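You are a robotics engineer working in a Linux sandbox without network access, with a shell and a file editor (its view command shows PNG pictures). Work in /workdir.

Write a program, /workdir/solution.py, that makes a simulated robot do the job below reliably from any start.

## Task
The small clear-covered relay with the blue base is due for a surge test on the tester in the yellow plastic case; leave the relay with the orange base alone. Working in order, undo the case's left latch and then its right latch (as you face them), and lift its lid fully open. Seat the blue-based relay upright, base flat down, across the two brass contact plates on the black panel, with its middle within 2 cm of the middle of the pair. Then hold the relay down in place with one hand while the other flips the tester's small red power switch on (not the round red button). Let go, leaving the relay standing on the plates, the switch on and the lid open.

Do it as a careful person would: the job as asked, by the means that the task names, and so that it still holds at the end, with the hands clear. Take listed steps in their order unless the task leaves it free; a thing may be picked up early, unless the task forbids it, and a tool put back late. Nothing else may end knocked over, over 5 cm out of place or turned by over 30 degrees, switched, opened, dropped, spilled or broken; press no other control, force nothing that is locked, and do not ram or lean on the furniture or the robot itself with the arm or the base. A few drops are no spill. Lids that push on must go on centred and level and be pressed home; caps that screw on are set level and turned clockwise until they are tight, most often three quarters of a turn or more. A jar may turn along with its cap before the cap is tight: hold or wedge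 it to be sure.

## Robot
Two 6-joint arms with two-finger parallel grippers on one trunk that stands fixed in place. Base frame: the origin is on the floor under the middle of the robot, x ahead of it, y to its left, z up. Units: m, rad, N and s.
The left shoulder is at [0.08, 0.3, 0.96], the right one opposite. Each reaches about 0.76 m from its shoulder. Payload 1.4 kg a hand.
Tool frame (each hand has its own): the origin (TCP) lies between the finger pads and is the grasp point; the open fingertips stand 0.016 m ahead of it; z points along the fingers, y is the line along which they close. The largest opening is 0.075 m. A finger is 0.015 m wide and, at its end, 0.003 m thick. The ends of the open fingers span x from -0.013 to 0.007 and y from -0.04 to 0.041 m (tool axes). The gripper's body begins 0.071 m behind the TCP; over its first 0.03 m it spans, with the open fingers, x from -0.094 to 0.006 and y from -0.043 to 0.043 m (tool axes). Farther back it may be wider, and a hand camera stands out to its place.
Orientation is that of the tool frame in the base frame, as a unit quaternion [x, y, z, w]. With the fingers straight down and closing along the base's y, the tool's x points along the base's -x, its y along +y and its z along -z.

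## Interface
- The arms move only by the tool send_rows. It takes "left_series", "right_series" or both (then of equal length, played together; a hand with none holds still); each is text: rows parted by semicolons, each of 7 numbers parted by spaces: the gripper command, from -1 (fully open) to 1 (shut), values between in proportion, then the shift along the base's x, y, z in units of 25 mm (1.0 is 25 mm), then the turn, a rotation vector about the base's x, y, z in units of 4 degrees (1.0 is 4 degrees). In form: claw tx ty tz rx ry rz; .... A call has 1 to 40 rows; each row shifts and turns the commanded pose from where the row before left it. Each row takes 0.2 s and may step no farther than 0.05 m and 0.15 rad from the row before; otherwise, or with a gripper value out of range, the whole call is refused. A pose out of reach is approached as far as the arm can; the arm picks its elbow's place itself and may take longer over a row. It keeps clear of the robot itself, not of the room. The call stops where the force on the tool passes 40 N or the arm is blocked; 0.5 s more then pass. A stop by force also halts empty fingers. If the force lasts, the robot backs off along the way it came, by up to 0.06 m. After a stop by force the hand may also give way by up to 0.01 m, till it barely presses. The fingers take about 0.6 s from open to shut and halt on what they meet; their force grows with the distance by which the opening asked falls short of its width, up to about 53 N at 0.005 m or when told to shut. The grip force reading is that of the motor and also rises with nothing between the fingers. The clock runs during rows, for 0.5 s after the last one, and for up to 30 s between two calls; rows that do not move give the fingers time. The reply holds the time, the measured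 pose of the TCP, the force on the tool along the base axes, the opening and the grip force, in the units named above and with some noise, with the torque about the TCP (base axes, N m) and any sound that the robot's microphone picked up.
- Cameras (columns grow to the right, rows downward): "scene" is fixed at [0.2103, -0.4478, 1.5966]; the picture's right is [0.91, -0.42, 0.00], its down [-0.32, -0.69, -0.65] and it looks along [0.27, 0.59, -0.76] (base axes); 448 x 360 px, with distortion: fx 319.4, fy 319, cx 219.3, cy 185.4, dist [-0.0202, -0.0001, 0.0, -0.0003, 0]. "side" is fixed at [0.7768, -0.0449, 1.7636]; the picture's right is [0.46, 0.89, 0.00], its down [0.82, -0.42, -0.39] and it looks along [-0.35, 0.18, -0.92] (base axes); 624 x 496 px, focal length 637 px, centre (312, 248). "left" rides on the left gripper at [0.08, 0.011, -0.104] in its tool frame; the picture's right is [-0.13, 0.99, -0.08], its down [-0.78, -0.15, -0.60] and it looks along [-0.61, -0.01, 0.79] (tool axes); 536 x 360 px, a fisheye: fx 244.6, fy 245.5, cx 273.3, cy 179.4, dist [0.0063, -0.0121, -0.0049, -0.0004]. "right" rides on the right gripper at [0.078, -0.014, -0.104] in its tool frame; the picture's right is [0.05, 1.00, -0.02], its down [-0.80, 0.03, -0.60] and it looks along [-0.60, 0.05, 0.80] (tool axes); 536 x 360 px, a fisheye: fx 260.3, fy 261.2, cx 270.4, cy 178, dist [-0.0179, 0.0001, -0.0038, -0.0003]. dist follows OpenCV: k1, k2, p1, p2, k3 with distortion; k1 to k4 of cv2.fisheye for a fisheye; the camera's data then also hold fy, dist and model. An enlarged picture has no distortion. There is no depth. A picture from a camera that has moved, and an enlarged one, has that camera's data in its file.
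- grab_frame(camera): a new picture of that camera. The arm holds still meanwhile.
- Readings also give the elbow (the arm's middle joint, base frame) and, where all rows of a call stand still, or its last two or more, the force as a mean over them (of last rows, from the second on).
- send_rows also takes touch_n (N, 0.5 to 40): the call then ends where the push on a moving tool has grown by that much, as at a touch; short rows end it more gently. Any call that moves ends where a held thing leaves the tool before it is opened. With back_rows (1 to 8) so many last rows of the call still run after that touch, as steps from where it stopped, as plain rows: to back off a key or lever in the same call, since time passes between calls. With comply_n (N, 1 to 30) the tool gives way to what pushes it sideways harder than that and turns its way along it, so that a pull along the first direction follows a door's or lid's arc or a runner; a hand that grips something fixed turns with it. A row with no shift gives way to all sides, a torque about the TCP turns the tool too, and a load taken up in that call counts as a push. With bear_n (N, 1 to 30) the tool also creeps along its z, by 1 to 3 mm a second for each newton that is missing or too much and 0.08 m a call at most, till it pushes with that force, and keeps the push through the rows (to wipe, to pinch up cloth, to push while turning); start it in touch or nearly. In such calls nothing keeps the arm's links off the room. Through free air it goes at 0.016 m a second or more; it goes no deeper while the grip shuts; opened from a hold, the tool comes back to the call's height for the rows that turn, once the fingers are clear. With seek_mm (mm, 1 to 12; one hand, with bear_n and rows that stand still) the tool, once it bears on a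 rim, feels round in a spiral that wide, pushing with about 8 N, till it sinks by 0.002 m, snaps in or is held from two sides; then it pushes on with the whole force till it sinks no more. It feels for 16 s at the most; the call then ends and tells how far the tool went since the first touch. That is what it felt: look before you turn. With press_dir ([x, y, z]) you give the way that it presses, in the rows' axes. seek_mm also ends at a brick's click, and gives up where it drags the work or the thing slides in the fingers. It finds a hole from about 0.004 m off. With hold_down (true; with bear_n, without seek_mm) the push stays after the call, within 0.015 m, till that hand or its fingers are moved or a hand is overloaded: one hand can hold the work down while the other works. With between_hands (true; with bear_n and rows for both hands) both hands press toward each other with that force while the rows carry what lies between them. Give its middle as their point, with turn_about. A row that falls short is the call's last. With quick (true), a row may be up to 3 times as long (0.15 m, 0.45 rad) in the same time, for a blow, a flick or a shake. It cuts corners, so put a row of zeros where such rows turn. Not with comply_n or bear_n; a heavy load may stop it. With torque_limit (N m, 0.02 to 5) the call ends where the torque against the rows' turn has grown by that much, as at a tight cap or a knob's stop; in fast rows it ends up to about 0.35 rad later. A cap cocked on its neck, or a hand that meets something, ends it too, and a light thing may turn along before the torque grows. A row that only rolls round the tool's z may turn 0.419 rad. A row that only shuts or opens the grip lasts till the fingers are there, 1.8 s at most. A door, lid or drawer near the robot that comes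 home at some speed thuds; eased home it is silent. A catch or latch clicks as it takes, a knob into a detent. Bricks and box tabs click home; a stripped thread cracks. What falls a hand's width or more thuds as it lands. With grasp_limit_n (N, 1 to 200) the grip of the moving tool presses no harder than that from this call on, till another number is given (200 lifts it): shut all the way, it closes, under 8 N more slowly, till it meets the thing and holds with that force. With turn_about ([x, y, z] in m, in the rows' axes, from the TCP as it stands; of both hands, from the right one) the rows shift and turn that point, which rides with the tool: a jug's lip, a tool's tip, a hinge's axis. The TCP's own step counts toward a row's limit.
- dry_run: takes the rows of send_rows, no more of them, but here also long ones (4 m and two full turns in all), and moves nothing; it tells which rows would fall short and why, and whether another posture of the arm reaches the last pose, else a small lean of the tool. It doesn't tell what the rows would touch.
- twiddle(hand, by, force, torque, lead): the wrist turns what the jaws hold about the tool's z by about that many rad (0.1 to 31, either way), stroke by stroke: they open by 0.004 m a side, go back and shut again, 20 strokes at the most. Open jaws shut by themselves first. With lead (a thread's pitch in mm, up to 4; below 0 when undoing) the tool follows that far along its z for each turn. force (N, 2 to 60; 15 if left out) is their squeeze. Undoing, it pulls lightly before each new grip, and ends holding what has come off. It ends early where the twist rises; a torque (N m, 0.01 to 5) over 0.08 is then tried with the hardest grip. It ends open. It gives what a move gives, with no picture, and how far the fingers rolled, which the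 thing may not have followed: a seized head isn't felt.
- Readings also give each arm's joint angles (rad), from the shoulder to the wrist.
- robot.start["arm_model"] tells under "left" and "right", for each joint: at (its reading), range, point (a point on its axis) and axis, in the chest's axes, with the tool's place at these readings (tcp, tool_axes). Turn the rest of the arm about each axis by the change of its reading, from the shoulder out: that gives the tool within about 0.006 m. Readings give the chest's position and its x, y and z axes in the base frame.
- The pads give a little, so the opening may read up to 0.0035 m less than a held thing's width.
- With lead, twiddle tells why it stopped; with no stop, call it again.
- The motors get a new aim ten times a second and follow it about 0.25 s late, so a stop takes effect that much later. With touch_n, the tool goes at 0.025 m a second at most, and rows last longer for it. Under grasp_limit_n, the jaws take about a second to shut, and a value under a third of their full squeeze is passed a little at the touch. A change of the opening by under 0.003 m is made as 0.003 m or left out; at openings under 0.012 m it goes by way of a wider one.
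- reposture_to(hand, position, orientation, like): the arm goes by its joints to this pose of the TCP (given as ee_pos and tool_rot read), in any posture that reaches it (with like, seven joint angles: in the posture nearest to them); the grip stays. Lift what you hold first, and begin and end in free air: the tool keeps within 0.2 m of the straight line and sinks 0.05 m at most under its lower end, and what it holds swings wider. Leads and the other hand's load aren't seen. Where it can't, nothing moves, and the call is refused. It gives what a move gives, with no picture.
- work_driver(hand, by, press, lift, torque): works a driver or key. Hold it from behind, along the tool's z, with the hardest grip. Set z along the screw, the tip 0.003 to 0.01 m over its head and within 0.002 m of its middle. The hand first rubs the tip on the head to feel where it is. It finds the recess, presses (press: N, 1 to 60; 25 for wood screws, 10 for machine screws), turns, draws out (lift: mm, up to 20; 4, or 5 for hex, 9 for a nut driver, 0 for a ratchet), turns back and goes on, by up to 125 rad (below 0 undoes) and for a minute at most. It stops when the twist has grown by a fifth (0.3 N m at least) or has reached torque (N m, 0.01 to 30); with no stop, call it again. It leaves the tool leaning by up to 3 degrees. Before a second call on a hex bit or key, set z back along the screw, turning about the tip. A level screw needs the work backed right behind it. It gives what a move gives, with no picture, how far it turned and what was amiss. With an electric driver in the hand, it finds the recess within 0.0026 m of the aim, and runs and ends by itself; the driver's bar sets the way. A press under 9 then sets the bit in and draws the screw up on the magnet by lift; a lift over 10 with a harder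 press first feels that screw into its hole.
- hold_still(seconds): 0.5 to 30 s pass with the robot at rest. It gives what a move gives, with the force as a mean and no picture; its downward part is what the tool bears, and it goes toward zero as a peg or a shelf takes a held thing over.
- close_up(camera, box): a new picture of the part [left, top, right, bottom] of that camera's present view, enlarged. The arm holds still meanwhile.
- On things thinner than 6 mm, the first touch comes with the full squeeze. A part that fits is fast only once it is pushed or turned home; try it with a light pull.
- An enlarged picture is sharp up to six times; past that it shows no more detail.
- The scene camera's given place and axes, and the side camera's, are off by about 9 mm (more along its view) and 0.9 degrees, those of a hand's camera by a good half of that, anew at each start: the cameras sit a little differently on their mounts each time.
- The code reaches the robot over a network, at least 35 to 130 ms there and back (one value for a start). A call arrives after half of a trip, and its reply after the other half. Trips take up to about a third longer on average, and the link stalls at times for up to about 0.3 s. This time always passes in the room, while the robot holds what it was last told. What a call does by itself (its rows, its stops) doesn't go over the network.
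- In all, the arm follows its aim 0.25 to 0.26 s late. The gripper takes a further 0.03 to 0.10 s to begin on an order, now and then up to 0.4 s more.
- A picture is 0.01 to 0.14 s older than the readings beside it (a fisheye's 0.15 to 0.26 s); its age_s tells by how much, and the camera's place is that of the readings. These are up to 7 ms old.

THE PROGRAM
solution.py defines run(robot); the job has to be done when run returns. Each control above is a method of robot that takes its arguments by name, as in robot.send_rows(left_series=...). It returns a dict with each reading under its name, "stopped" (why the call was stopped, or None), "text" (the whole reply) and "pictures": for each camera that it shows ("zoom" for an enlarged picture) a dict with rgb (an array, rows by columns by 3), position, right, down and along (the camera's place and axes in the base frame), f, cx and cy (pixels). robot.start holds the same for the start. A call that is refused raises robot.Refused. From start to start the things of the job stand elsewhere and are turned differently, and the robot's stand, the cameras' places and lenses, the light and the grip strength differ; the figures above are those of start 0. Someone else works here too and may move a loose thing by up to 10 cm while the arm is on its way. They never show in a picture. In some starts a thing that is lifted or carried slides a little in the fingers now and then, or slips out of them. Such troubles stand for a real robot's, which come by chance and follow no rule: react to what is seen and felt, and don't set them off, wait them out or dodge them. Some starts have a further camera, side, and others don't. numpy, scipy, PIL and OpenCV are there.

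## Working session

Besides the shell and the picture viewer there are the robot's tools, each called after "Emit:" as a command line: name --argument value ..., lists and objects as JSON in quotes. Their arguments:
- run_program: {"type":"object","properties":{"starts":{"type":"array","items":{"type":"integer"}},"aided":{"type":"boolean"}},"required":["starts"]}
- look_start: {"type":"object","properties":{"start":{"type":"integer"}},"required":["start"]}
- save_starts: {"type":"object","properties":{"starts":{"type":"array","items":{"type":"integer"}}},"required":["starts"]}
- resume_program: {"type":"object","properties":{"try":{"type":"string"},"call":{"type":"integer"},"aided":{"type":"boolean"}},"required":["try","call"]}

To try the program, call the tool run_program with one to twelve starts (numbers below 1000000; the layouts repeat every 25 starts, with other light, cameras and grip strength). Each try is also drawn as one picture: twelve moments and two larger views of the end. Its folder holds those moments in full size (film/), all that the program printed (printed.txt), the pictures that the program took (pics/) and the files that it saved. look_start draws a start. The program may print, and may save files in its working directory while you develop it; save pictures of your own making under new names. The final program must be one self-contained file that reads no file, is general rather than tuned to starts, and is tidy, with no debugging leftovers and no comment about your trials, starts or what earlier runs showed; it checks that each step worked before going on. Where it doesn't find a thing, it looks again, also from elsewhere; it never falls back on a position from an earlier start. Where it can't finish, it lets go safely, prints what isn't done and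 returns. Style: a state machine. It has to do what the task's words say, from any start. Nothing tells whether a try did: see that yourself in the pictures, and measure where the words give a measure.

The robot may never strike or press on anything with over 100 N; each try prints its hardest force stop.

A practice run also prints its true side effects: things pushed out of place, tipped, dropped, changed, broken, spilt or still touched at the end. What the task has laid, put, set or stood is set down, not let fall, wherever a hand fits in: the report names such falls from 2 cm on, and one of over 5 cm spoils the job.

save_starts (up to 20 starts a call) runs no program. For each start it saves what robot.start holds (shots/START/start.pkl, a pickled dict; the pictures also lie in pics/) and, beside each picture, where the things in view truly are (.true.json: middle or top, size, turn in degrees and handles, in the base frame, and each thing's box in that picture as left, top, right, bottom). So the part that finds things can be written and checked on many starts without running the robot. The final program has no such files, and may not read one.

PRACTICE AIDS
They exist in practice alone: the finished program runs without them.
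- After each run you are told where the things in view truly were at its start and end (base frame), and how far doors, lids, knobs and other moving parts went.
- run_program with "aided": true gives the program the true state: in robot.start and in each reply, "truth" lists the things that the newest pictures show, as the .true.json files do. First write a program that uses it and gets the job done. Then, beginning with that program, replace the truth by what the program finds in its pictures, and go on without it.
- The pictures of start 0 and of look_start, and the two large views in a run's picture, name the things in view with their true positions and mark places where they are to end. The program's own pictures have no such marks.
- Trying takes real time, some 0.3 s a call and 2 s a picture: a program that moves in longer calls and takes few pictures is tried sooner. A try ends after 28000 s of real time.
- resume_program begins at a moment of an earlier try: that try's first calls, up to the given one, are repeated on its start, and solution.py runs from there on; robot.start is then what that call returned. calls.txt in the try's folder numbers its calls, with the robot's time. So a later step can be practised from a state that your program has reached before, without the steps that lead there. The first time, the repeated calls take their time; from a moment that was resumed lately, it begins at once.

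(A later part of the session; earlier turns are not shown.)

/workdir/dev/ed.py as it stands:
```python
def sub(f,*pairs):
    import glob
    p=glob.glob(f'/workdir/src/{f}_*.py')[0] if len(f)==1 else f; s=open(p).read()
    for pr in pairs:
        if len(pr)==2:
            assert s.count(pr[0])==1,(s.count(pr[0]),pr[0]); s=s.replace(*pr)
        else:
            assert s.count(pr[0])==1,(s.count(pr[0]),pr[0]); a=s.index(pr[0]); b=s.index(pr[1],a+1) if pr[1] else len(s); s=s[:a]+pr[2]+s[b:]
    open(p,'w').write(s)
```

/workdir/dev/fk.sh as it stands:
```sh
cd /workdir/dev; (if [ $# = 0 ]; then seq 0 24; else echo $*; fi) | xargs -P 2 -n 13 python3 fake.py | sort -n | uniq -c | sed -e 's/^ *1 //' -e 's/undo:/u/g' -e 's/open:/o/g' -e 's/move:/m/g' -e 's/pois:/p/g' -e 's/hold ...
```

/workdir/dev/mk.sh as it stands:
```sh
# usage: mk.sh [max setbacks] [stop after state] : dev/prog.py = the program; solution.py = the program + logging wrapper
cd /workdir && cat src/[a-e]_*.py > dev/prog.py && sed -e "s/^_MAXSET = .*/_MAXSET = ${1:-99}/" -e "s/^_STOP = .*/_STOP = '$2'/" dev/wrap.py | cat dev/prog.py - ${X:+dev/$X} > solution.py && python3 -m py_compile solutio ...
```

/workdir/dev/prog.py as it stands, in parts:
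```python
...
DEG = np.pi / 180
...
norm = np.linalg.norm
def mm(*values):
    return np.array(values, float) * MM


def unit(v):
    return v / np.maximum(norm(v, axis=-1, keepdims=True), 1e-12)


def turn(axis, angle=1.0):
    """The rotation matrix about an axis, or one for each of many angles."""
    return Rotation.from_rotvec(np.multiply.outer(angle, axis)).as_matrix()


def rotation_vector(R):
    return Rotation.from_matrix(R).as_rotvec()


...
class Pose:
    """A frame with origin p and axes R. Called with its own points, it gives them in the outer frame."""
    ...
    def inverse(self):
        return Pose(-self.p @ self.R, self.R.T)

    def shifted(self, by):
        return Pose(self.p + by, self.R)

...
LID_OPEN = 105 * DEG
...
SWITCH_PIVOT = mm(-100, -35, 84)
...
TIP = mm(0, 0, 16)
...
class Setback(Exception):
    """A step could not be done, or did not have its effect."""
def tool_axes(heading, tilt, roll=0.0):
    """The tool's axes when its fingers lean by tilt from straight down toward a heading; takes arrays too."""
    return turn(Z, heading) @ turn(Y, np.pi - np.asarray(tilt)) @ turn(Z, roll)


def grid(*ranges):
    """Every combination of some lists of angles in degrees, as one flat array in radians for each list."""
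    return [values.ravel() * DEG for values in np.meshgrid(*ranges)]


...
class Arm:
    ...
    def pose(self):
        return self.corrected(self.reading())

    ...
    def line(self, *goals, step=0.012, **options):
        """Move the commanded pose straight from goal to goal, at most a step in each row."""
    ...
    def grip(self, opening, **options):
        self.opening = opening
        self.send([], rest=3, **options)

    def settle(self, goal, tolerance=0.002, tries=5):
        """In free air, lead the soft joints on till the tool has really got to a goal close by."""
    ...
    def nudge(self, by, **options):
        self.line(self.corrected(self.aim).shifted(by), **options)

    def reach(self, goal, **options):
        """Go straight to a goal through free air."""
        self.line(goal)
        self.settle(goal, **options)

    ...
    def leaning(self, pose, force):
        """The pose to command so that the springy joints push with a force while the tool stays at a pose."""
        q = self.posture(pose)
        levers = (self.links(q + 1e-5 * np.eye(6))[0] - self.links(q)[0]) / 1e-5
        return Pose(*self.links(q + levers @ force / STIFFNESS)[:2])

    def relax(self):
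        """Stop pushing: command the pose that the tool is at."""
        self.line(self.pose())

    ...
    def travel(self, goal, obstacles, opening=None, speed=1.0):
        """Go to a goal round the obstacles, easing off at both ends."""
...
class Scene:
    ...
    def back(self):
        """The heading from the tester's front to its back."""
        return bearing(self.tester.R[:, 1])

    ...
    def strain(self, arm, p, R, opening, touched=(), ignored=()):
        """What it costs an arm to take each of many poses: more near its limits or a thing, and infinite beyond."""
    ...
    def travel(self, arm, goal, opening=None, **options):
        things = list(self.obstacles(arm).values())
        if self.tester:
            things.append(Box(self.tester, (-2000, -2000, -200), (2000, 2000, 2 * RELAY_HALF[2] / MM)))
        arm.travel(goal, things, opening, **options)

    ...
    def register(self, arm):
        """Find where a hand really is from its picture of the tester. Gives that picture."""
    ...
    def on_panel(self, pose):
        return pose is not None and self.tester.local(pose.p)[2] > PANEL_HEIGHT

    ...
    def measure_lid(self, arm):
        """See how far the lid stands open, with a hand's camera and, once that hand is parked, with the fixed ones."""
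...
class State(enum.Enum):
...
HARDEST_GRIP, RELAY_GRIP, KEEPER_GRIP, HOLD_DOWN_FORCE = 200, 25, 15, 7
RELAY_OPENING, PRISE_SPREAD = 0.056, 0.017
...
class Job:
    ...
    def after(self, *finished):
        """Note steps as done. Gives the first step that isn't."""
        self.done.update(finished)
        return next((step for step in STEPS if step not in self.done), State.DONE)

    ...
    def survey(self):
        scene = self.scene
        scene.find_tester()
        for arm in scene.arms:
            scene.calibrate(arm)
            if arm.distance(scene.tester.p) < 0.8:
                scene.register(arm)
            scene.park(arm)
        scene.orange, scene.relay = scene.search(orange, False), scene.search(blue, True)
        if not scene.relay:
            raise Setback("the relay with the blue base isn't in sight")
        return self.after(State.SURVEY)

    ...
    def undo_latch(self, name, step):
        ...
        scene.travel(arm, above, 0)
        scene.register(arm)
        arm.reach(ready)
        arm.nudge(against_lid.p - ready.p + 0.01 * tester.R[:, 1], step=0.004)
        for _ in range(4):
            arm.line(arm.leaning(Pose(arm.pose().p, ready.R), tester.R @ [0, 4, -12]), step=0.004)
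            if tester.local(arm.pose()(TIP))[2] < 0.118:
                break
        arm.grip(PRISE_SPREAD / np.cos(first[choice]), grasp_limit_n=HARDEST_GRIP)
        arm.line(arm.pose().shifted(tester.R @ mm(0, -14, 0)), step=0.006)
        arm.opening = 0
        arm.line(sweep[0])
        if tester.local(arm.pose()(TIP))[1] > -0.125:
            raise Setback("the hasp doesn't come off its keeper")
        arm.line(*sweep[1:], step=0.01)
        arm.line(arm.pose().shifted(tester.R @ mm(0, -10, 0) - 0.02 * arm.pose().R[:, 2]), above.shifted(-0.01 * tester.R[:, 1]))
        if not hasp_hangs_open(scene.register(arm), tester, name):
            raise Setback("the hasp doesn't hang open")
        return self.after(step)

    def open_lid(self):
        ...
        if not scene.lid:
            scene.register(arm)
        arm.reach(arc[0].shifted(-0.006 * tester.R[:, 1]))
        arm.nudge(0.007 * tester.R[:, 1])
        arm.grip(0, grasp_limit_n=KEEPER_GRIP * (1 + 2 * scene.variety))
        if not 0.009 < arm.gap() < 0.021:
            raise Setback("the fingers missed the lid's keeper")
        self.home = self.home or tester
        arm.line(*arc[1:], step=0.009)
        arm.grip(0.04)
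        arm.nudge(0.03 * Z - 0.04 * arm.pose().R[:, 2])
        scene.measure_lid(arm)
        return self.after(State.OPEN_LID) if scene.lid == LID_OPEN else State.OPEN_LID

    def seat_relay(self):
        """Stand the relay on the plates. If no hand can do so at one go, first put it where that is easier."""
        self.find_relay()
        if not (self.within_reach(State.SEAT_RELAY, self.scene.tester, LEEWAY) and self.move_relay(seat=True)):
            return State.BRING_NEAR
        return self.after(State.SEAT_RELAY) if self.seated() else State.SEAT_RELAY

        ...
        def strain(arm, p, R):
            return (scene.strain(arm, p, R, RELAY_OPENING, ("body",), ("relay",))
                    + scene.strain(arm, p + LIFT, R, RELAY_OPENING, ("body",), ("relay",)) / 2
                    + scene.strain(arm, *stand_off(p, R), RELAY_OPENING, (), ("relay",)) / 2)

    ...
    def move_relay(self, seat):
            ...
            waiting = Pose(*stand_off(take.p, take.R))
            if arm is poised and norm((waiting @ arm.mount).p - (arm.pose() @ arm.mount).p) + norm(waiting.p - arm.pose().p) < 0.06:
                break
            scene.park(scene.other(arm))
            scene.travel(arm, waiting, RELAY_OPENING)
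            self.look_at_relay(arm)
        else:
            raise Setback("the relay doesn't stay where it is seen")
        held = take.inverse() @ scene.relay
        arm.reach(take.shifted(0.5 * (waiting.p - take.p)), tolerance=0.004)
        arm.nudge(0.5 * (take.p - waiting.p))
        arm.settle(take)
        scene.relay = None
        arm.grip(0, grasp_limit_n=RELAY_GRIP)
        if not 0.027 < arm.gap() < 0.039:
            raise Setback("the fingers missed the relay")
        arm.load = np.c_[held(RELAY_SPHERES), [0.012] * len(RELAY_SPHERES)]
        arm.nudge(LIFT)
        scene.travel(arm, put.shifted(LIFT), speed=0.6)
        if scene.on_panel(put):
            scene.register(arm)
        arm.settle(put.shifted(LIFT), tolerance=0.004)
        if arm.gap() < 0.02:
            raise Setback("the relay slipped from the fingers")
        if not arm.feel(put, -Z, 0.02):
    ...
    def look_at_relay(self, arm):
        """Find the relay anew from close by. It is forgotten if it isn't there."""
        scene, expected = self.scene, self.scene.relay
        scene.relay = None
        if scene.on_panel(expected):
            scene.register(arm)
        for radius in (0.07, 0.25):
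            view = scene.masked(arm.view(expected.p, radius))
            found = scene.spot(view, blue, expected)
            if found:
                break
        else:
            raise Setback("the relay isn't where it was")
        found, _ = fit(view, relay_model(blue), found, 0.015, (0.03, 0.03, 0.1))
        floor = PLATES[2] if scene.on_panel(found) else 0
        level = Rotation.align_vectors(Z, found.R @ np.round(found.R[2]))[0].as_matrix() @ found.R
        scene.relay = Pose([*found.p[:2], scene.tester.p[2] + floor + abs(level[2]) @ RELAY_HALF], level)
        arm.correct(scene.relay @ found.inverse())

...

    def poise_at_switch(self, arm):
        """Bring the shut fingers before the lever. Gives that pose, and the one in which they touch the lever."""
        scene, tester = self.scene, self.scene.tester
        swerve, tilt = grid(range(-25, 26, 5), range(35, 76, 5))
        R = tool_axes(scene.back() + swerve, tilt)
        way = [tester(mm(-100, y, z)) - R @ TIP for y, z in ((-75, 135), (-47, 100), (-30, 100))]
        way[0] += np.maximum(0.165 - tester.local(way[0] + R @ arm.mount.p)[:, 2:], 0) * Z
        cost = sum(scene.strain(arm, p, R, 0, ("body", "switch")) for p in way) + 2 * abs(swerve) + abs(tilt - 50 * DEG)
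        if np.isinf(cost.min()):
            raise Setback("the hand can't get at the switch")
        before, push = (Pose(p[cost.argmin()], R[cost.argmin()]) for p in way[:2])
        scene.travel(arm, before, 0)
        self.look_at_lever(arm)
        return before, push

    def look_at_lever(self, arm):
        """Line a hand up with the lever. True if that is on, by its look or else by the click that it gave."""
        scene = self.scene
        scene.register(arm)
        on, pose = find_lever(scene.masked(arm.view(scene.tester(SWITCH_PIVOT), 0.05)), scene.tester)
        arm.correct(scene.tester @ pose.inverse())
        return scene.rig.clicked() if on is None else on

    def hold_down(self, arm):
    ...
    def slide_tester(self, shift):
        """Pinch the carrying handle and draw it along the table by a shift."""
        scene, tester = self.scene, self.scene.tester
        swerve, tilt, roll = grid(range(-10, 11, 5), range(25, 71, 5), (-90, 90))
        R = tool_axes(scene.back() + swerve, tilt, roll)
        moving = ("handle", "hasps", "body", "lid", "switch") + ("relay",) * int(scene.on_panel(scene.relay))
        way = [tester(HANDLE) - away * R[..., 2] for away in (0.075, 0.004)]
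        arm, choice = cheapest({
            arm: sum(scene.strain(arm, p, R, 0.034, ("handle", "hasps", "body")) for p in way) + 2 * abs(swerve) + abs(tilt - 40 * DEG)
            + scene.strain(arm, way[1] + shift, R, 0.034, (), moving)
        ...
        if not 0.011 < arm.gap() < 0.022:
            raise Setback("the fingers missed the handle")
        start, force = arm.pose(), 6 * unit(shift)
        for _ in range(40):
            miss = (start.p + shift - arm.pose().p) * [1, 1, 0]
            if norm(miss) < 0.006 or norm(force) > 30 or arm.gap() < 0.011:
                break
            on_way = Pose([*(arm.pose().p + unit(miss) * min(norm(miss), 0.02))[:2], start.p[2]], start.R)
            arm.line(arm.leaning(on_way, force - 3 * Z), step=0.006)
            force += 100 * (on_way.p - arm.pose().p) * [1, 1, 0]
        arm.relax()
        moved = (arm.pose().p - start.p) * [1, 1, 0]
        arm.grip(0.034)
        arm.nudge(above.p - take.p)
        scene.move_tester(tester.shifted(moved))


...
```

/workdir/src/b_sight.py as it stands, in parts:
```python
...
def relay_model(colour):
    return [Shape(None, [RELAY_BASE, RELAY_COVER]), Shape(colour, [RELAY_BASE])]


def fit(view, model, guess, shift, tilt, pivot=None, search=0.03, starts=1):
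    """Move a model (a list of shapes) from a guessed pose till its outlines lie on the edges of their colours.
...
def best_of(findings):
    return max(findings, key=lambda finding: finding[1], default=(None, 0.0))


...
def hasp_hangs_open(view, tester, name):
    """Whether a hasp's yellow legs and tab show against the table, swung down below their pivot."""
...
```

```bash
cd /workdir/dev && python3 - <<'E'
from ed import sub
sub('e',
('''        scene.register(arm)
        arm.reach(ready)
''','''        if hasp_hangs_open(scene.register(arm), tester, name):
            return self.after(step)
        arm.reach(ready)
'''),
('        arm.grip(PRISE_SPREAD / np.cos(first[choice]), grasp_limit_n=HARDEST_GRIP)','        arm.opening = 0\n        arm.line(sweep[0])','''        arm.grip(0.011, grasp_limit_n=HARDEST_GRIP)
        arm.relax()
        arm.opening = PRISE_SPREAD / np.cos(first[choice])
        arm.nudge(tester.R @ mm(0, -16, 0), step=0.005)
'''),
('''        arm.line(*arc[1:], step=0.009)
''','    def seat_relay(self):','''        try:
            arm.line(*arc[1:], step=0.009)
        finally:
            arm.grip(0.04)
            arm.line(arm.pose().shifted(0.03 * Z - 0.04 * arm.pose().R[:, 2]))
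            scene.measure_lid(arm)
            if not scene.lid:
                self.done -= {State.LEFT_LATCH, State.RIGHT_LATCH}
        return self.after(State.OPEN_LID) if scene.lid == LID_OPEN else self.after()

'''),
# second look half way
('''        held = take.inverse() @ scene.relay
''','        scene.relay = None\n        arm.grip(0, grasp_limit_n=RELAY_GRIP)','''        held = take.inverse() @ scene.relay
        arm.reach(take.shifted(0.5 * (waiting.p - take.p)), tolerance=0.004)
        self.look_at_relay(arm)
        miss = scene.relay.p - take(held.p)
        if norm(miss) > 0.01:
            raise Setback("the relay has moved")
        arm.nudge(take.p + miss - arm.pose().p)
        arm.settle(take.shifted(miss))
'''),
('''        found, _ = fit(view, relay_model(blue), found, 0.015, (0.03, 0.03, 0.1))
''','''        found, _ = best_of(fit(view, relay_model(blue), found, 0.015, (lean, lean, 0.1), search=search)
                           for lean, search in ((0, 0), (0.03, 0), (0.03, 0.03)))
'''),
('    def poise_at_switch(self, arm):','    def look_at_lever(','''    def poise_at_switch(self, arm):
        """Bring the shut fingers to where the lever shows just below them. Gives that pose, and the one to push from."""
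        scene, tester = self.scene, self.scene.tester
        swerve, tilt = grid(range(-25, 26, 5), range(35, 76, 5))
        R = tool_axes(scene.back() + swerve, tilt)
        way = [tester(mm(-100, y, 100)) - R @ TIP for y in (-47, -30)]
        cost = sum(scene.strain(arm, p, R, 0, ("body", "switch")) for p in way) + 1.5 * abs(swerve) + 0.7 * abs(tilt - 50 * DEG)
        if np.isinf(cost.min()):
            raise Setback("the hand can't get at the switch")
        push = Pose(way[0][cost.argmin()], R[cost.argmin()])
        swerve, tilt, farther = grid(range(-25, 26, 5), range(25, 51, 5), range(8))
        R = tool_axes(scene.back() + swerve, tilt)
        sight_line = turn(Y, 16 * DEG) @ unit(-arm.mount.p)
        p = tester(SWITCH_PIVOT) - (R @ sight_line) * (0.2 + 0.02 * farther / DEG)[:, None] - R @ arm.mount.p
        cost = scene.strain(arm, p, R, 0) + 2 * norm(rotation_vector(R @ push.R.T), axis=1) + 8 * norm(p - push.p, axis=1)
        if np.isinf(cost.min()):
            raise Setback("the hand has no place to look at the switch from")
        before = Pose(p[cost.argmin()], R[cost.argmin()])
        scene.travel(arm, before, 0)
        self.look_at_lever(arm)
        return before, push

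'''),
('''            arm.line(arm.leaning(on_way, force - 3 * Z), step=0.006)
''','''            arm.line(arm.leaning(on_way, force - 3 * Z), step=0.0015 if scene.on_panel(scene.relay) else 0.006)
'''),
('"""Pinch the carrying handle and draw it along the table by a shift."""','"""Pinch the carrying handle and draw it along the table by a shift; slowly if the relay rides on the plates."""'),
)
E
sh mk.sh 3 && sh fk.sh
```

```text
0 uL-10/25 uR0/40 oL0/60(e0.87) [0 -50] sL0/40 mR-0/50 mR90/50 mL-90/50 mL-40/50 pL0/50 hR13/65 [0 50] sL0/40 2s 89
1 uR0/25 uR0/40 oL-15/60 [0 -70] sR0/40 mR20/50 mR-10/50 pL-5/50 hR3/55 [0 70] sR0/40 2s 81
2 uR0/30 uR0/40 oL-5/60 [-10 -70] sR0/40 mR27/50 mR-10/50 pL0/50 hR8/55 [10 70] sR0/40 2s 81
3 uR0/25 uR0/25 oR0/55 mR-260/40 mR-10/40 [-20 -110] sR0/30 pL-20/50 hR6/15 [20 110] sR0/30 2s 85
4 uR0/25 uR0/25 oR0/55 mR-76/45 mR-10/45 [-40 -80] sR0/35 pL-15/50 hR9/25 [40 80] sR0/35 2s 83
5 uL-10/25 uR0/40 oL0/60(e0.97) [-20 -60] sR0/40 mR-23/25 mR-70/25 mL-70/50 mL-50/50(e0.97) pL0/50 hR-0/60(e0.93) [19 57] sR0/40 2s 89
6 uL-10/25 uL-20/40(e0.94) oL0/60 mL-143/40 mL-80/40 [-60 -190] sL0/40 pR-20/50 hL-77/20 [60 190] sL0/25 1s 93
7 uR0/25 uR0/25 oR0/55 mR-33/40 mR0/40 [-50 -120] sR0/25 pL-20/50 hR5/20 [50 120] sR0/25 2s 87
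8 uR0/45 uR0/30 oL0/60 mL-35/50 mL-60/50 pL0/50 hR-4/60 2s 57
9 uR0/25 uR0/25 oL-15/60 mR-18/50 mR-10/50(e0.96) pL0/50 hR7/55 2s 57
10 uR0/25 mR9/35 mR-100/35 uR0/30 oL-10/60 [-20 -40] sR0/40 mR-10/50 mR-10/50(e1.00) pL0/50 hR3/55 [18 36] sR0/40 3s 87
11 uR0/25 uR0/25 oR0/55 mR-9/35 mR0/35 [-40 -80] sR0/25 pL-25/50 hR-6/20 [40 80] sR-10/25 2s 83
12 uR0/35 uR0/40 oL0/60 mL-47/50 mL-60/50(e0.92) pL0/50 hR-1/65(e0.76) 2s 57
13 uR0/30 uR0/30 oL-10/60 [0 -50] sR0/40 mR-26/50 mR-10/50 pL0/50 hR-5/50 [0 50] sR0/40 2s 79
14 uR0/25 uR0/25 oR0/55 mR-81/50 mR0/50 [-30 -90] sR0/40 pL-15/50 hR17/25 [30 90] sR0/40 2s 83
15 uL-10/25 uR0/25 oL0/60(e0.94) mR-242/50 mR10/50 pL0/50 hR15/50 2s 57
16 uL-20/25 uR0/25 oL0/60(e0.95) [10 -30] sR0/40 mR-18/55 mR10/50 pL0/50 hR10/55 [-10  30] sR0/40 2s 77
17 uR0/25 uR0/25 [0 -20] sR0/40 oR0/55(e0.94) mR-110/45 mR-20/45 pL-15/50 hR-18/45 2s 66
18 uR-0/40 uR-0/40 oL-10/60 [-50 -70] sR-0/40 mR53/55 mR-10/55(e0.88) pL0/50 hR4/60 [50 70] sR-0/40 2s 83
19 uR0/45 uR0/45 oL-5/60(e0.93) [-30 -80] sR0/40 mL-113/50 mL-50/50 pL0/50 hR-0/60 [28 75] sR0/40 2s 81
20 uR0/25 uR0/25 oR0/55 mR85/30 mR0/30 [-20 -80] sR0/25 pL-20/50 hR4/15 [19 78] sR0/25 2s 81
21 uR0/25 uR0/25 oR0/55 mR-65/40 mR-50/40 [-70 -150] sR-5/25 pL-25/50 hR-7/20 [68 145] sR-10/25 2s 89
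22 uL-10/25 uR0/25 oL0/60 mL-30/45 mL-50/45 pL0/50 hR10/55 2s 57
23 uR0/35 uR0/45 oL0/60 mL-121/50 mL-70/50(e0.97) pL0/50 hR7/75(e0.88) 2s 57
24 uR0/45 uR0/30 oL0/60 [-10 -30] sR0/25 mL-33/50 mL-60/50 pL0/50 hR5/60 [10 30] sR0/40 2s 77
```

Emit:
run_program --starts '[113,114,115,116,117,123,124,107]' --aided true

```text
start 113: the program ran to its end; ended at 391 s after 207 calls; force stops 0; side effects: none; picture: runs/029_start113/film.png
truly, at the start (base frame, m): surge counter tester left latch middle [0.5, 0.057, 0.846], turned to 0.0 degrees (shut 0.0, open 168.0); surge counter tester right latch middle [0.589, -0.12, 0.846], turned to 0.0 degrees (shut 0.0, open 168.0); surge counter tester lid middle [0.654, 0.024, 0.872], turned to -0.0 degrees (shut 0.0, open 105.0); 24 volt relay middle [0.481, -0.281, 0.769], turned -179.0 degrees; 110 volt relay middle [0.576, -0.286, 0.769], turned -135.0 degrees; deep black case left latch middle [0.61, -0.45, 0.961], turned to 0.0 degrees (shut 0.0, open 168.0); deep black case left handle middle [0.719, -0.288, 0.844], turned to -0.0 degrees (shut 0.0, open 90.0); surge counter tester middle [0.635, 0.014, 0.79], turned -63.0 degrees
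truly, at the end (base frame, m): surge counter tester left latch middle [0.48, 0.052, 0.771], turned to 168.0 degrees (shut 0.0, open 168.0); surge counter tester right latch middle [0.561, -0.129, 0.771], turned to 168.0 degrees (shut 0.0, open 168.0); surge counter tester lid middle [0.796, 0.084, 0.942], turned to 105.0 degrees (shut 0.0, open 105.0); 24 volt relay middle [0.678, -0.051, 0.853], turned -156.0 degrees; counter tester contact pad top [0.669, -0.055, 0.824], turned -66.0 degrees; surge counter tester power switch middle [0.569, 0.092, 0.836], turned to 18.0 degrees (shut -18.0, open 18.0); surge counter tester fire button middle [0.581, 0.032, 0.828], slid to -0.0 (shut 0.0, open 0.004); deep black case left latch middle [0.61, -0.45, 0.961], turned to 0.0 degrees (shut 0.0, open 168.0); 110 volt relay middle [0.576, -0.286, 0.769], turned -135.0 degrees
truly, parts that move: surge counter tester left latch turns from 0 (shut) to 168 (open) degrees: 0 at the start, 0 to 168 on the way, 168 at the end; surge counter tester right latch turns from 0 (shut) to 168 (open) degrees: 0 at the start, 0 to 168 on the way, 168 at the end; surge counter tester lid turns from 0 (shut) to 105 (open) degrees: -0 at the start, -0 to 105 on the way, 105 at the end; deep black case left latch turns from 0 (shut) to 168 (open) degrees: 0 at the start, 0 to 0 on the way, 0 at the end; deep black case left handle turns from 0 (shut) to 90 (open) degrees: -0 at the start, -0 to -0 on the way, -0 at the end; surge counter tester power switch turns from -18 (shut) to 18 (open) degrees: -18 at the start, -18 to 18 on the way, 18 at the end; surge counter tester fire button slides from 0 (shut) to 4 (open) mm: -0 at the start, -0 to -0 on the way, -0 at the end; deep black case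 lid turns from 0 (shut) to 100 (open) degrees: -0 at the start, -0 to -0 on the way, -0 at the end
Setback in seating the relay on the plates: the relay has moved.
Setback in seating the relay on the plates: the relay has moved.
calls 208 cpu 118

start 114: the program ran to its end; ended at 446 s after 256 calls; force stops 0; side effects: none; picture: runs/029_start114/film.png
truly, at the start (base frame, m): surge counter tester left latch middle [0.554, -0.242, 0.847], turned to 0.0 degrees (shut 0.0, open 168.0); surge counter tester right latch middle [0.462, -0.417, 0.847], turned to 0.0 degrees (shut 0.0, open 168.0); surge counter tester lid middle [0.617, -0.387, 0.873], turned to -0.0 degrees (shut 0.0, open 105.0); 24 volt relay middle [0.368, -0.467, 0.77], turned 161.0 degrees; flat black case right latch middle [0.561, 0.386, 0.865], turned to 0.0 degrees (shut 0.0, open 168.0); surge counter tester middle [0.598, -0.377, 0.791], turned -118.0 degrees; 110 volt relay middle [0.384, -0.541, 0.77], turned -174.0 degrees; flat black case handle middle [0.571, 0.57, 0.782], turned to -0.0 degrees (shut 0.0, open 90.0); deep black case left handle middle [0.496, -0.631, 0.845], turned to -0.0 degrees (shut 0.0, open 90.0); flat black case lid middle [0.748, 0.562, 0.898], turned to -0.0 degrees (shut 0.0, open 100.0)
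truly, at the end (base frame, m): surge counter tester left latch middle [0.545, -0.241, 0.771], turned to 168.0 degrees (shut 0.0, open 168.0); surge counter tester right latch middle [0.454, -0.417, 0.771], turned to 168.0 degrees (shut 0.0, open 168.0); surge counter tester lid middle [0.768, -0.466, 0.943], turned to 105.0 degrees (shut 0.0, open 105.0); 24 volt relay middle [0.586, -0.455, 0.854], turned -105.0 degrees; counter tester contact pad top [0.58, -0.454, 0.825], turned -117.0 degrees; surge counter tester power switch middle [0.632, -0.284, 0.836], turned to 18.0 degrees (shut -18.0, open 18.0); surge counter tester fire button middle [0.592, -0.331, 0.828], slid to -0.0 (shut 0.0, open 0.004); flat black case right latch middle [0.561, 0.386, 0.865], turned to 0.0 degrees (shut 0.0, open 168.0); deep black case left latch middle [0.31, -0.69, 0.962], turned to 0.0 degrees (shut 0.0, open 168.0); 110 volt relay middle [0.384, -0.541, 0.77], turned -174.0 degrees; surge counter tester middle [0.594, -0.378, 0.791], turned -117.0 degrees; deep black case left handle middle [0.496, -0.631, 0.845], turned to -0.0 degrees (shut 0.0, open 90.0)
truly, parts that move: surge counter tester left latch turns from 0 (shut) to 168 (open) degrees: 0 at the start, 0 to 168 on the way, 168 at the end; surge counter tester right latch turns from 0 (shut) to 168 (open) degrees: 0 at the start, 0 to 168 on the way, 168 at the end; surge counter tester lid turns from 0 (shut) to 105 (open) degrees: -0 at the start, -0 to 105 on the way, 105 at the end; flat black case right latch turns from 0 (shut) to 168 (open) degrees: 0 at the start, 0 to 0 on the way, 0 at the end; flat black case handle turns from 0 (shut) to 90 (open) degrees: -0 at the start, -0 to -0 on the way,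 -0 at the end; deep black case left handle turns from 0 (shut) to 90 (open) degrees: -0 at the start, -0 to -0 on the way, -0 at the end; flat black case lid turns from 0 (shut) to 100 (open) degrees: -0 at the start, -0 to -0 on the way, -0 at the end; deep black case left latch turns from 0 (shut) to 168 (open) degrees: 0 at the start, 0 to 0 on the way, 0 at the end
Setback in switching on while the relay is held down: the lever doesn't go over.
calls 257 cpu 105

start 115: the program ran to its end; ended at 268 s after 136 calls; force stops 0; side effects: none; picture: runs/029_start115/film.png
truly, at the start (base frame, m): surge counter tester left latch middle [0.488, 0.11, 0.85], turned to 0.0 degrees (shut 0.0, open 168.0); surge counter tester right latch middle [0.518, -0.085, 0.85], turned to 0.0 degrees (shut 0.0, open 168.0); surge counter tester lid middle [0.624, 0.031, 0.876], turned to -0.0 degrees (shut 0.0, open 105.0); 24 volt relay middle [0.367, -0.003, 0.773], turned -143.0 degrees; 110 volt relay middle [0.54, -0.247, 0.773], turned -137.0 degrees; deep black case left latch middle [0.569, -0.411, 0.965], turned to 0.0 degrees (shut 0.0, open 168.0); deep black case left handle middle [0.683, -0.252, 0.848], turned to -0.0 degrees (shut 0.0, open 90.0); surge counter tester middle [0.603, 0.028, 0.794], turned -81.0 degrees; deep black case middle [0.793, -0.467, 0.851], turned -63.0 degrees; deep black case lid middle [0.792, -0.468, 1.012], turned to -0.0 degrees (shut 0.0, open 100.0)
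truly, at the end (base frame, m): surge counter tester left latch middle [0.492, 0.115, 0.774], turned to 168.0 degrees (shut 0.0, open 168.0); surge counter tester right latch middle [0.517, -0.081, 0.774], turned to 168.0 degrees (shut 0.0, open 168.0); surge counter tester lid middle [0.803, 0.055, 0.946], turned to 105.0 degrees (shut 0.0, open 105.0); 24 volt relay middle [0.645, -0.041, 0.857], turned -161.0 degrees; counter tester contact pad top [0.641, -0.041, 0.828], turned -83.0 degrees; surge counter tester power switch middle [0.589, 0.128, 0.839], turned to 18.0 degrees (shut -18.0, open 18.0); deep black case left latch middle [0.569, -0.411, 0.965], turned to 0.0 degrees (shut 0.0, open 168.0); surge counter tester fire button middle [0.582, 0.067, 0.831], slid to -0.0 (shut 0.0, open 0.004); 110 volt relay middle [0.54, -0.247, 0.773], turned -137.0 degrees
truly, parts that move: surge counter tester left latch turns from 0 (shut) to 168 (open) degrees: 0 at the start, 0 to 168 on the way, 168 at the end; surge counter tester right latch turns from 0 (shut) to 168 (open) degrees: 0 at the start, 0 to 168 on the way, 168 at the end; surge counter tester lid turns from 0 (shut) to 105 (open) degrees: -0 at the start, -0 to 105 on the way, 105 at the end; deep black case left latch turns from 0 (shut) to 168 (open) degrees: 0 at the start, 0 to 0 on the way, 0 at the end; deep black case left handle turns from 0 (shut) to 90 (open) degrees: -0 at the start, -0 to -0 on the way, -0 at the end; deep black case lid turns from 0 (shut) to 100 (open) degrees: -0 at the start, -0 to -0 on the way, -0 at the end; surge counter tester power switch turns from -18 (shut) to 18 (open) degrees: -18 at the start, -18 to 18 on the way, 18 at the end; surge counter tester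 fire button slides from 0 (shut) to 4 (open) mm: -0 at the start, -0 to -0 on the way, -0 at the end
calls 137 cpu 73

start 116: the program ran to its end; ended at 426 s after 223 calls; force stops 0; side effects: none; picture: runs/029_start116/film.png
truly, at the start (base frame, m): surge counter tester left latch middle [0.493, 0.126, 0.859], turned to 0.0 degrees (shut 0.0, open 168.0); surge counter tester right latch middle [0.546, -0.065, 0.859], turned to 0.0 degrees (shut 0.0, open 168.0); surge counter tester lid middle [0.638, 0.063, 0.885], turned to -0.0 degrees (shut 0.0, open 105.0); 24 volt relay middle [0.422, -0.11, 0.782], turned -3.0 degrees; 110 volt relay middle [0.543, -0.236, 0.782], turned -136.0 degrees; deep black case left latch middle [0.576, -0.4, 0.974], turned to 0.0 degrees (shut 0.0, open 168.0); deep black case left handle middle [0.686, -0.239, 0.857], turned to -0.0 degrees (shut 0.0, open 90.0); surge counter tester middle [0.617, 0.057, 0.803], turned -75.0 degrees; deep black case middle [0.801, -0.451, 0.86], turned -62.0 degrees
truly, at the end (base frame, m): surge counter tester left latch middle [0.488, 0.125, 0.783], turned to 168.0 degrees (shut 0.0, open 168.0); surge counter tester right latch middle [0.539, -0.067, 0.783], turned to 168.0 degrees (shut 0.0, open 168.0); surge counter tester lid middle [0.805, 0.107, 0.955], turned to 105.0 degrees (shut 0.0, open 105.0); 24 volt relay middle [0.662, -0.01, 0.866], turned 15.0 degrees; counter tester contact pad top [0.657, -0.01, 0.837], turned -75.0 degrees; surge counter tester power switch middle [0.582, 0.151, 0.848], turned to 18.0 degrees (shut -18.0, open 18.0); deep black case left latch middle [0.576, -0.4, 0.974], turned to 0.0 degrees (shut 0.0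, open 168.0); surge counter tester fire button middle [0.584, 0.089, 0.84], slid to -0.0 (shut 0.0, open 0.004); 110 volt relay middle [0.543, -0.236, 0.782], turned -136.0 degrees
truly, parts that move: surge counter tester left latch turns from 0 (shut) to 168 (open) degrees: 0 at the start, 0 to 168 on the way, 168 at the end; surge counter tester right latch turns from 0 (shut) to 168 (open) degrees: 0 at the start, 0 to 168 on the way, 168 at the end; surge counter tester lid turns from 0 (shut) to 105 (open) degrees: -0 at the start, -0 to 105 on the way, 105 at the end; deep black case left latch turns from 0 (shut) to 168 (open) degrees: 0 at the start, 0 to 0 on the way, 0 at the end; deep black case left handle turns from 0 (shut) to 90 (open) degrees: -0 at the start, -0 to -0 on the way, -0 at the end; surge counter tester power switch turns from -18 (shut) to 18 (open) degrees: -18 at the start, -18 to 18 on the way, 18 at the end; surge counter tester fire button slides from 0 (shut) to 4 (open) mm: -0 at the start, -0 to -0 on the way, -0 at the end
Setback in undoing the left latch: the hasp doesn't hang open.
Setback in undoing the left latch: the hasp doesn't hang open.
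Setback in undoing the left latch: the hasp doesn't hang open.
calls 224 cpu 93

start 117: the program ran to its end; ended at 430 s after 205 calls; force stops 0; side effects: relay a tipped; picture: runs/029_start117/film.png
truly, at the start (base frame, m): surge counter tester left latch middle [0.445, -0.026, 0.853], turned to 0.0 degrees (shut 0.0, open 168.0); surge counter tester right latch middle [0.564, -0.184, 0.853], turned to 0.0 degrees (shut 0.0, open 168.0); surge counter tester lid middle [0.603, -0.031, 0.879], turned to -0.0 degrees (shut 0.0, open 105.0); 24 volt relay middle [0.441, -0.249, 0.776], turned 17.0 degrees; 110 volt relay middle [0.505, -0.337, 0.776], turned -141.0 degrees; deep black case left latch middle [0.523, -0.503, 0.968], turned to 0.0 degrees (shut 0.0, open 168.0); deep black case left handle middle [0.647, -0.352, 0.851], turned to -0.0 degrees (shut 0.0, open 90.0); surge counter tester middle [0.586, -0.044, 0.797], turned -53.0 degrees; deep black case middle [0.742, -0.575, 0.855], turned -67.0 degrees
truly, at the end (base frame, m): surge counter tester left latch middle [0.447, -0.024, 0.778], turned to 168.0 degrees (shut 0.0, open 168.0); surge counter tester right latch middle [0.547, -0.195, 0.778], turned to 168.0 degrees (shut 0.0, open 168.0); surge counter tester lid middle [0.756, 0.044, 0.949], turned to 105.0 degrees (shut 0.0, open 105.0); 24 volt relay middle [0.522, -0.28, 0.765], turned 77.0 degrees; counter tester contact pad top [0.646, -0.109, 0.831], turned -59.0 degrees; surge counter tester power switch middle [0.523, 0.022, 0.843], turned to -18.0 degrees (shut -18.0, open 18.0); surge counter tester fire button middle [0.548, -0.032, 0.835], slid to -0.0 (shut 0.0, open 0.004); 110 volt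 relay middle [0.505, -0.337, 0.776], turned -141.0 degrees; deep black case left latch middle [0.523, -0.503, 0.968], turned to 0.0 degrees (shut 0.0, open 168.0)
truly, parts that move: surge counter tester left latch turns from 0 (shut) to 168 (open) degrees: 0 at the start, 0 to 168 on the way, 168 at the end; surge counter tester right latch turns from 0 (shut) to 168 (open) degrees: 0 at the start, 0 to 168 on the way, 168 at the end; surge counter tester lid turns from 0 (shut) to 105 (open) degrees: -0 at the start, -0 to 105 on the way, 105 at the end; deep black case left latch turns from 0 (shut) to 168 (open) degrees: 0 at the start, 0 to 0 on the way, 0 at the end; deep black case left handle turns from 0 (shut) to 90 (open) degrees: -0 at the start, -0 to -0 on the way, -0 at the end; deep black case lid turns from 0 (shut) to 100 (open) degrees: -0 at the start, -0 to -0 on the way, -0 at the end; surge counter tester power switch turns from -18 (shut) to 18 (open) degrees: -18 at the start, -18 to -18 on the way, -18 at the end; surge counter tester fire button slides from 0 (shut) to 4 (open) mm: -0 at the start, -0 to -0 on the way, -0 at the end
Setback in opening the lid: the right arm was stopped: stopped in row 16 (right hand): the held thing left the tool; the commanded pose is now the measured one.
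Setback in seating the relay on the plates: the right arm was stopped: stopped in row 7 (right hand): the held thing left the tool; the commanded pose is now the measured one.
Not done: seating the relay on the plates; switching on while the relay is held down; putting the tester back in its place; checking the result.
calls 206 cpu 113

start 123: the program ran to its end; ended at 352 s after 170 calls; force stops 0; side effects: none; picture: runs/029_start123/film.png
truly, at the start (base frame, m): surge counter tester left latch middle [0.452, 0.121, 0.859], turned to 0.0 degrees (shut 0.0, open 168.0); surge counter tester right latch middle [0.595, -0.016, 0.859], turned to 0.0 degrees (shut 0.0, open 168.0); surge counter tester lid middle [0.609, 0.141, 0.885], turned to -0.0 degrees (shut 0.0, open 105.0); 24 volt relay middle [0.423, -0.082, 0.782], turned 105.0 degrees; deep black case left latch middle [0.551, -0.298, 0.974], turned to 0.0 degrees (shut 0.0, open 168.0); 110 volt relay middle [0.519, -0.134, 0.782], turned -136.0 degrees; surge counter tester middle [0.594, 0.126, 0.803], turned -44.0 degrees; deep black case left handle middle [0.662, -0.137, 0.857], turned to -0.0 degrees (shut 0.0, open 90.0); deep black case middle [0.776, -0.351, 0.86], turned -62.0 degrees; deep black case lid middle [0.775, -0.351, 1.021], turned to -0.0 degrees (shut 0.0, open 100.0); deep black case right latch middle [0.694, -0.566, 0.974], turned to 0.0 degrees (shut 0.0, open 168.0)
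truly, at the end (base frame, m): surge counter tester left latch middle [0.451, 0.12, 0.783], turned to 168.0 degrees (shut 0.0, open 168.0); surge counter tester right latch middle [0.594, -0.017, 0.783], turned to 168.0 degrees (shut 0.0, open 168.0); surge counter tester lid middle [0.731, 0.269, 0.955], turned to 105.0 degrees (shut 0.0, open 105.0); 24 volt relay middle [0.667, 0.09, 0.866], turned 167.0 degrees; counter tester contact pad top [0.666, 0.092, 0.837], turned -44.0 degrees; surge counter tester power switch middle [0.518, 0.191, 0.848], turned to 18.0 degrees (shut -18.0, open 18.0); deep black case left latch middle [0.551, -0.298, 0.974], turned to 0.0 degrees (shut 0.0, open 168.0); surge counter tester fire button middle [0.552, 0.139, 0.84], slid to -0.0 (shut 0.0, open 0.004); 110 volt relay middle [0.519, -0.134, 0.782], turned -136.0 degrees; surge counter tester middle [0.597, 0.128, 0.803], turned -44.0 degrees
truly, parts that move: surge counter tester left latch turns from 0 (shut) to 168 (open) degrees: 0 at the start, 0 to 168 on the way, 168 at the end; surge counter tester right latch turns from 0 (shut) to 168 (open) degrees: 0 at the start, 0 to 168 on the way, 168 at the end; surge counter tester lid turns from 0 (shut) to 105 (open) degrees: -0 at the start, -0 to 105 on the way, 105 at the end; deep black case left latch turns from 0 (shut) to 168 (open) degrees: 0 at the start, 0 to 0 on the way, 0 at the end; deep black case left handle turns from 0 (shut) to 90 (open) degrees: -0 at the start, -0 to -0 on the way, -0 at the end; deep black case lid turns from 0 (shut) to 100 (open) degrees: -0 at the start, -0 to -0 on the way, -0 at the end; deep black case right latch turns from 0 (shut) to 168 (open) degrees: 0 at the start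, 0 to 0 on the way, 0 at the end; surge counter tester power switch turns from -18 (shut) to 18 (open) degrees: -18 at the start, -18 to 18 on the way, 18 at the end
calls 171 cpu 113

start 124: the program ran to its end; ended at 297 s after 151 calls; force stops 0; side effects: none; picture: runs/029_start124/film.png
truly, at the start (base frame, m): surge counter tester left latch middle [0.469, 0.12, 0.86], turned to 0.0 degrees (shut 0.0, open 168.0); surge counter tester right latch middle [0.583, -0.042, 0.86], turned to 0.0 degrees (shut 0.0, open 168.0); surge counter tester lid middle [0.626, 0.11, 0.885], turned to -0.0 degrees (shut 0.0, open 105.0); 24 volt relay middle [0.408, -0.02, 0.782], turned 2.0 degrees; 110 volt relay middle [0.553, -0.164, 0.782], turned -131.0 degrees; surge counter tester middle [0.609, 0.098, 0.803], turned -55.0 degrees; deep black case left handle middle [0.696, -0.154, 0.858], turned to -0.0 degrees (shut 0.0, open 90.0); deep black case middle [0.829, -0.356, 0.861], turned -57.0 degrees
truly, at the end (base frame, m): surge counter tester left latch middle [0.453, 0.125, 0.784], turned to 168.0 degrees (shut 0.0, open 168.0); surge counter tester right latch middle [0.56, -0.042, 0.784], turned to 168.0 degrees (shut 0.0, open 168.0); surge counter tester lid middle [0.761, 0.205, 0.955], turned to 105.0 degrees (shut 0.0, open 105.0); 24 volt relay middle [0.661, 0.046, 0.866], turned -18.0 degrees; counter tester contact pad top [0.656, 0.048, 0.837], turned -57.0 degrees; surge counter tester power switch middle [0.535, 0.179, 0.849], turned to 18.0 degrees (shut -18.0, open 18.0); surge counter tester fire button middle [0.556, 0.121, 0.841], slid to -0.0 (shut 0.0, open 0.004); deep black case left latch middle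 [0.6, -0.325, 0.975], turned to 0.0 degrees (shut 0.0, open 168.0); 110 volt relay middle [0.553, -0.164, 0.782], turned -131.0 degrees; surge counter tester middle [0.597, 0.099, 0.803], turned -57.0 degrees
truly, parts that move: surge counter tester left latch turns from 0 (shut) to 168 (open) degrees: 0 at the start, 0 to 168 on the way, 168 at the end; surge counter tester right latch turns from 0 (shut) to 168 (open) degrees: 0 at the start, 0 to 168 on the way, 168 at the end; surge counter tester lid turns from 0 (shut) to 105 (open) degrees: -0 at the start, -0 to 105 on the way, 105 at the end; deep black case left handle turns from 0 (shut) to 90 (open) degrees: -0 at the start, -0 to -0 on the way, -0 at the end; deep black case left latch turns from 0 (shut) to 168 (open) degrees: 0 at the start, 0 to 0 on the way, 0 at the end; deep black case lid turns from 0 (shut) to 100 (open) degrees: -0 at the start, -0 to -0 on the way, -0 at the end; surge counter tester power switch turns from -18 (shut) to 18 (open) degrees: -18 at the start, -18 to 18 on the way, 18 at the end; surge counter tester fire button slides from 0 (shut) to 4 (open) mm: -0 at the start, -0 to -0 on the way, -0 at the end
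calls 152 cpu 86

start 107: the program ran to its end; ended at 346 s after 177 calls; force stops 0; side effects: none; picture: runs/029_start107/film.png
truly, at the start (base frame, m): surge counter tester left latch middle [0.504, -0.315, 0.863], turned to 0.0 degrees (shut 0.0, open 168.0); surge counter tester right latch middle [0.429, -0.498, 0.863], turned to 0.0 degrees (shut 0.0, open 168.0); surge counter tester lid middle [0.58, -0.453, 0.888], turned to -0.0 degrees (shut 0.0, open 105.0); 24 volt relay middle [0.299, -0.57, 0.785], turned -56.0 degrees; 110 volt relay middle [0.345, -0.628, 0.785], turned -176.0 degrees; deep black case left latch middle [0.263, -0.774, 0.978], turned to 0.0 degrees (shut 0.0, open 168.0); flat black case right latch middle [0.643, 0.424, 0.881], turned to 0.0 degrees (shut 0.0, open 168.0); deep black case left handle middle [0.451, -0.723, 0.861], turned to -0.0 degrees (shut 0.0, open 90.0); flat black case handle middle [0.662, 0.608, 0.797], turned to -0.0 degrees (shut 0.0, open 90.0); surge counter tester middle [0.56, -0.445, 0.806], turned -113.0 degrees
truly, at the end (base frame, m): surge counter tester left latch middle [0.497, -0.311, 0.787], turned to 168.0 degrees (shut 0.0, open 168.0); surge counter tester right latch middle [0.422, -0.494, 0.787], turned to 168.0 degrees (shut 0.0, open 168.0); surge counter tester lid middle [0.738, -0.516, 0.958], turned to 105.0 degrees (shut 0.0, open 105.0); 24 volt relay middle [0.563, -0.515, 0.869], turned -40.0 degrees; counter tester contact pad top [0.55, -0.52, 0.84], turned -112.0 degrees; surge counter tester power switch middle [0.587, -0.347, 0.852], turned to 18.0 degrees (shut -18.0, open 18.0); surge counter tester fire button middle [0.552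, -0.397, 0.844], slid to -0.0 (shut 0.0, open 0.004); 110 volt relay middle [0.345, -0.628, 0.785], turned -176.0 degrees; surge counter tester middle [0.558, -0.443, 0.806], turned -112.0 degrees; deep black case left latch middle [0.263, -0.774, 0.978], turned to 0.0 degrees (shut 0.0, open 168.0); deep black case left handle middle [0.451, -0.723, 0.861], turned to -0.0 degrees (shut 0.0, open 90.0)
truly, parts that move: surge counter tester left latch turns from 0 (shut) to 168 (open) degrees: 0 at the start, 0 to 168 on the way, 168 at the end; surge counter tester right latch turns from 0 (shut) to 168 (open) degrees: 0 at the start, 0 to 168 on the way, 168 at the end; surge counter tester lid turns from 0 (shut) to 105 (open) degrees: -0 at the start, -0 to 105 on the way, 105 at the end; deep black case left latch turns from 0 (shut) to 168 (open) degrees: 0 at the start, 0 to 0 on the way, 0 at the end; flat black case right latch turns from 0 (shut) to 168 (open) degrees: 0 at the start, 0 to 0 on the way, 0 at the end; deep black case left handle turns from 0 (shut) to 90 (open) degrees: -0 at the start, -0 to -0 on the way, -0 at the end; flat black case handle turns from 0 (shut) to 90 (open) degrees: -0 at the start, -0 to -0 on the way, -0 at the end; deep black case lid turns from 0 (shut) to 100 (open) degrees: -0 at the start, -0 to -0 on the way, -0 at the end
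calls 178 cpu 77
```

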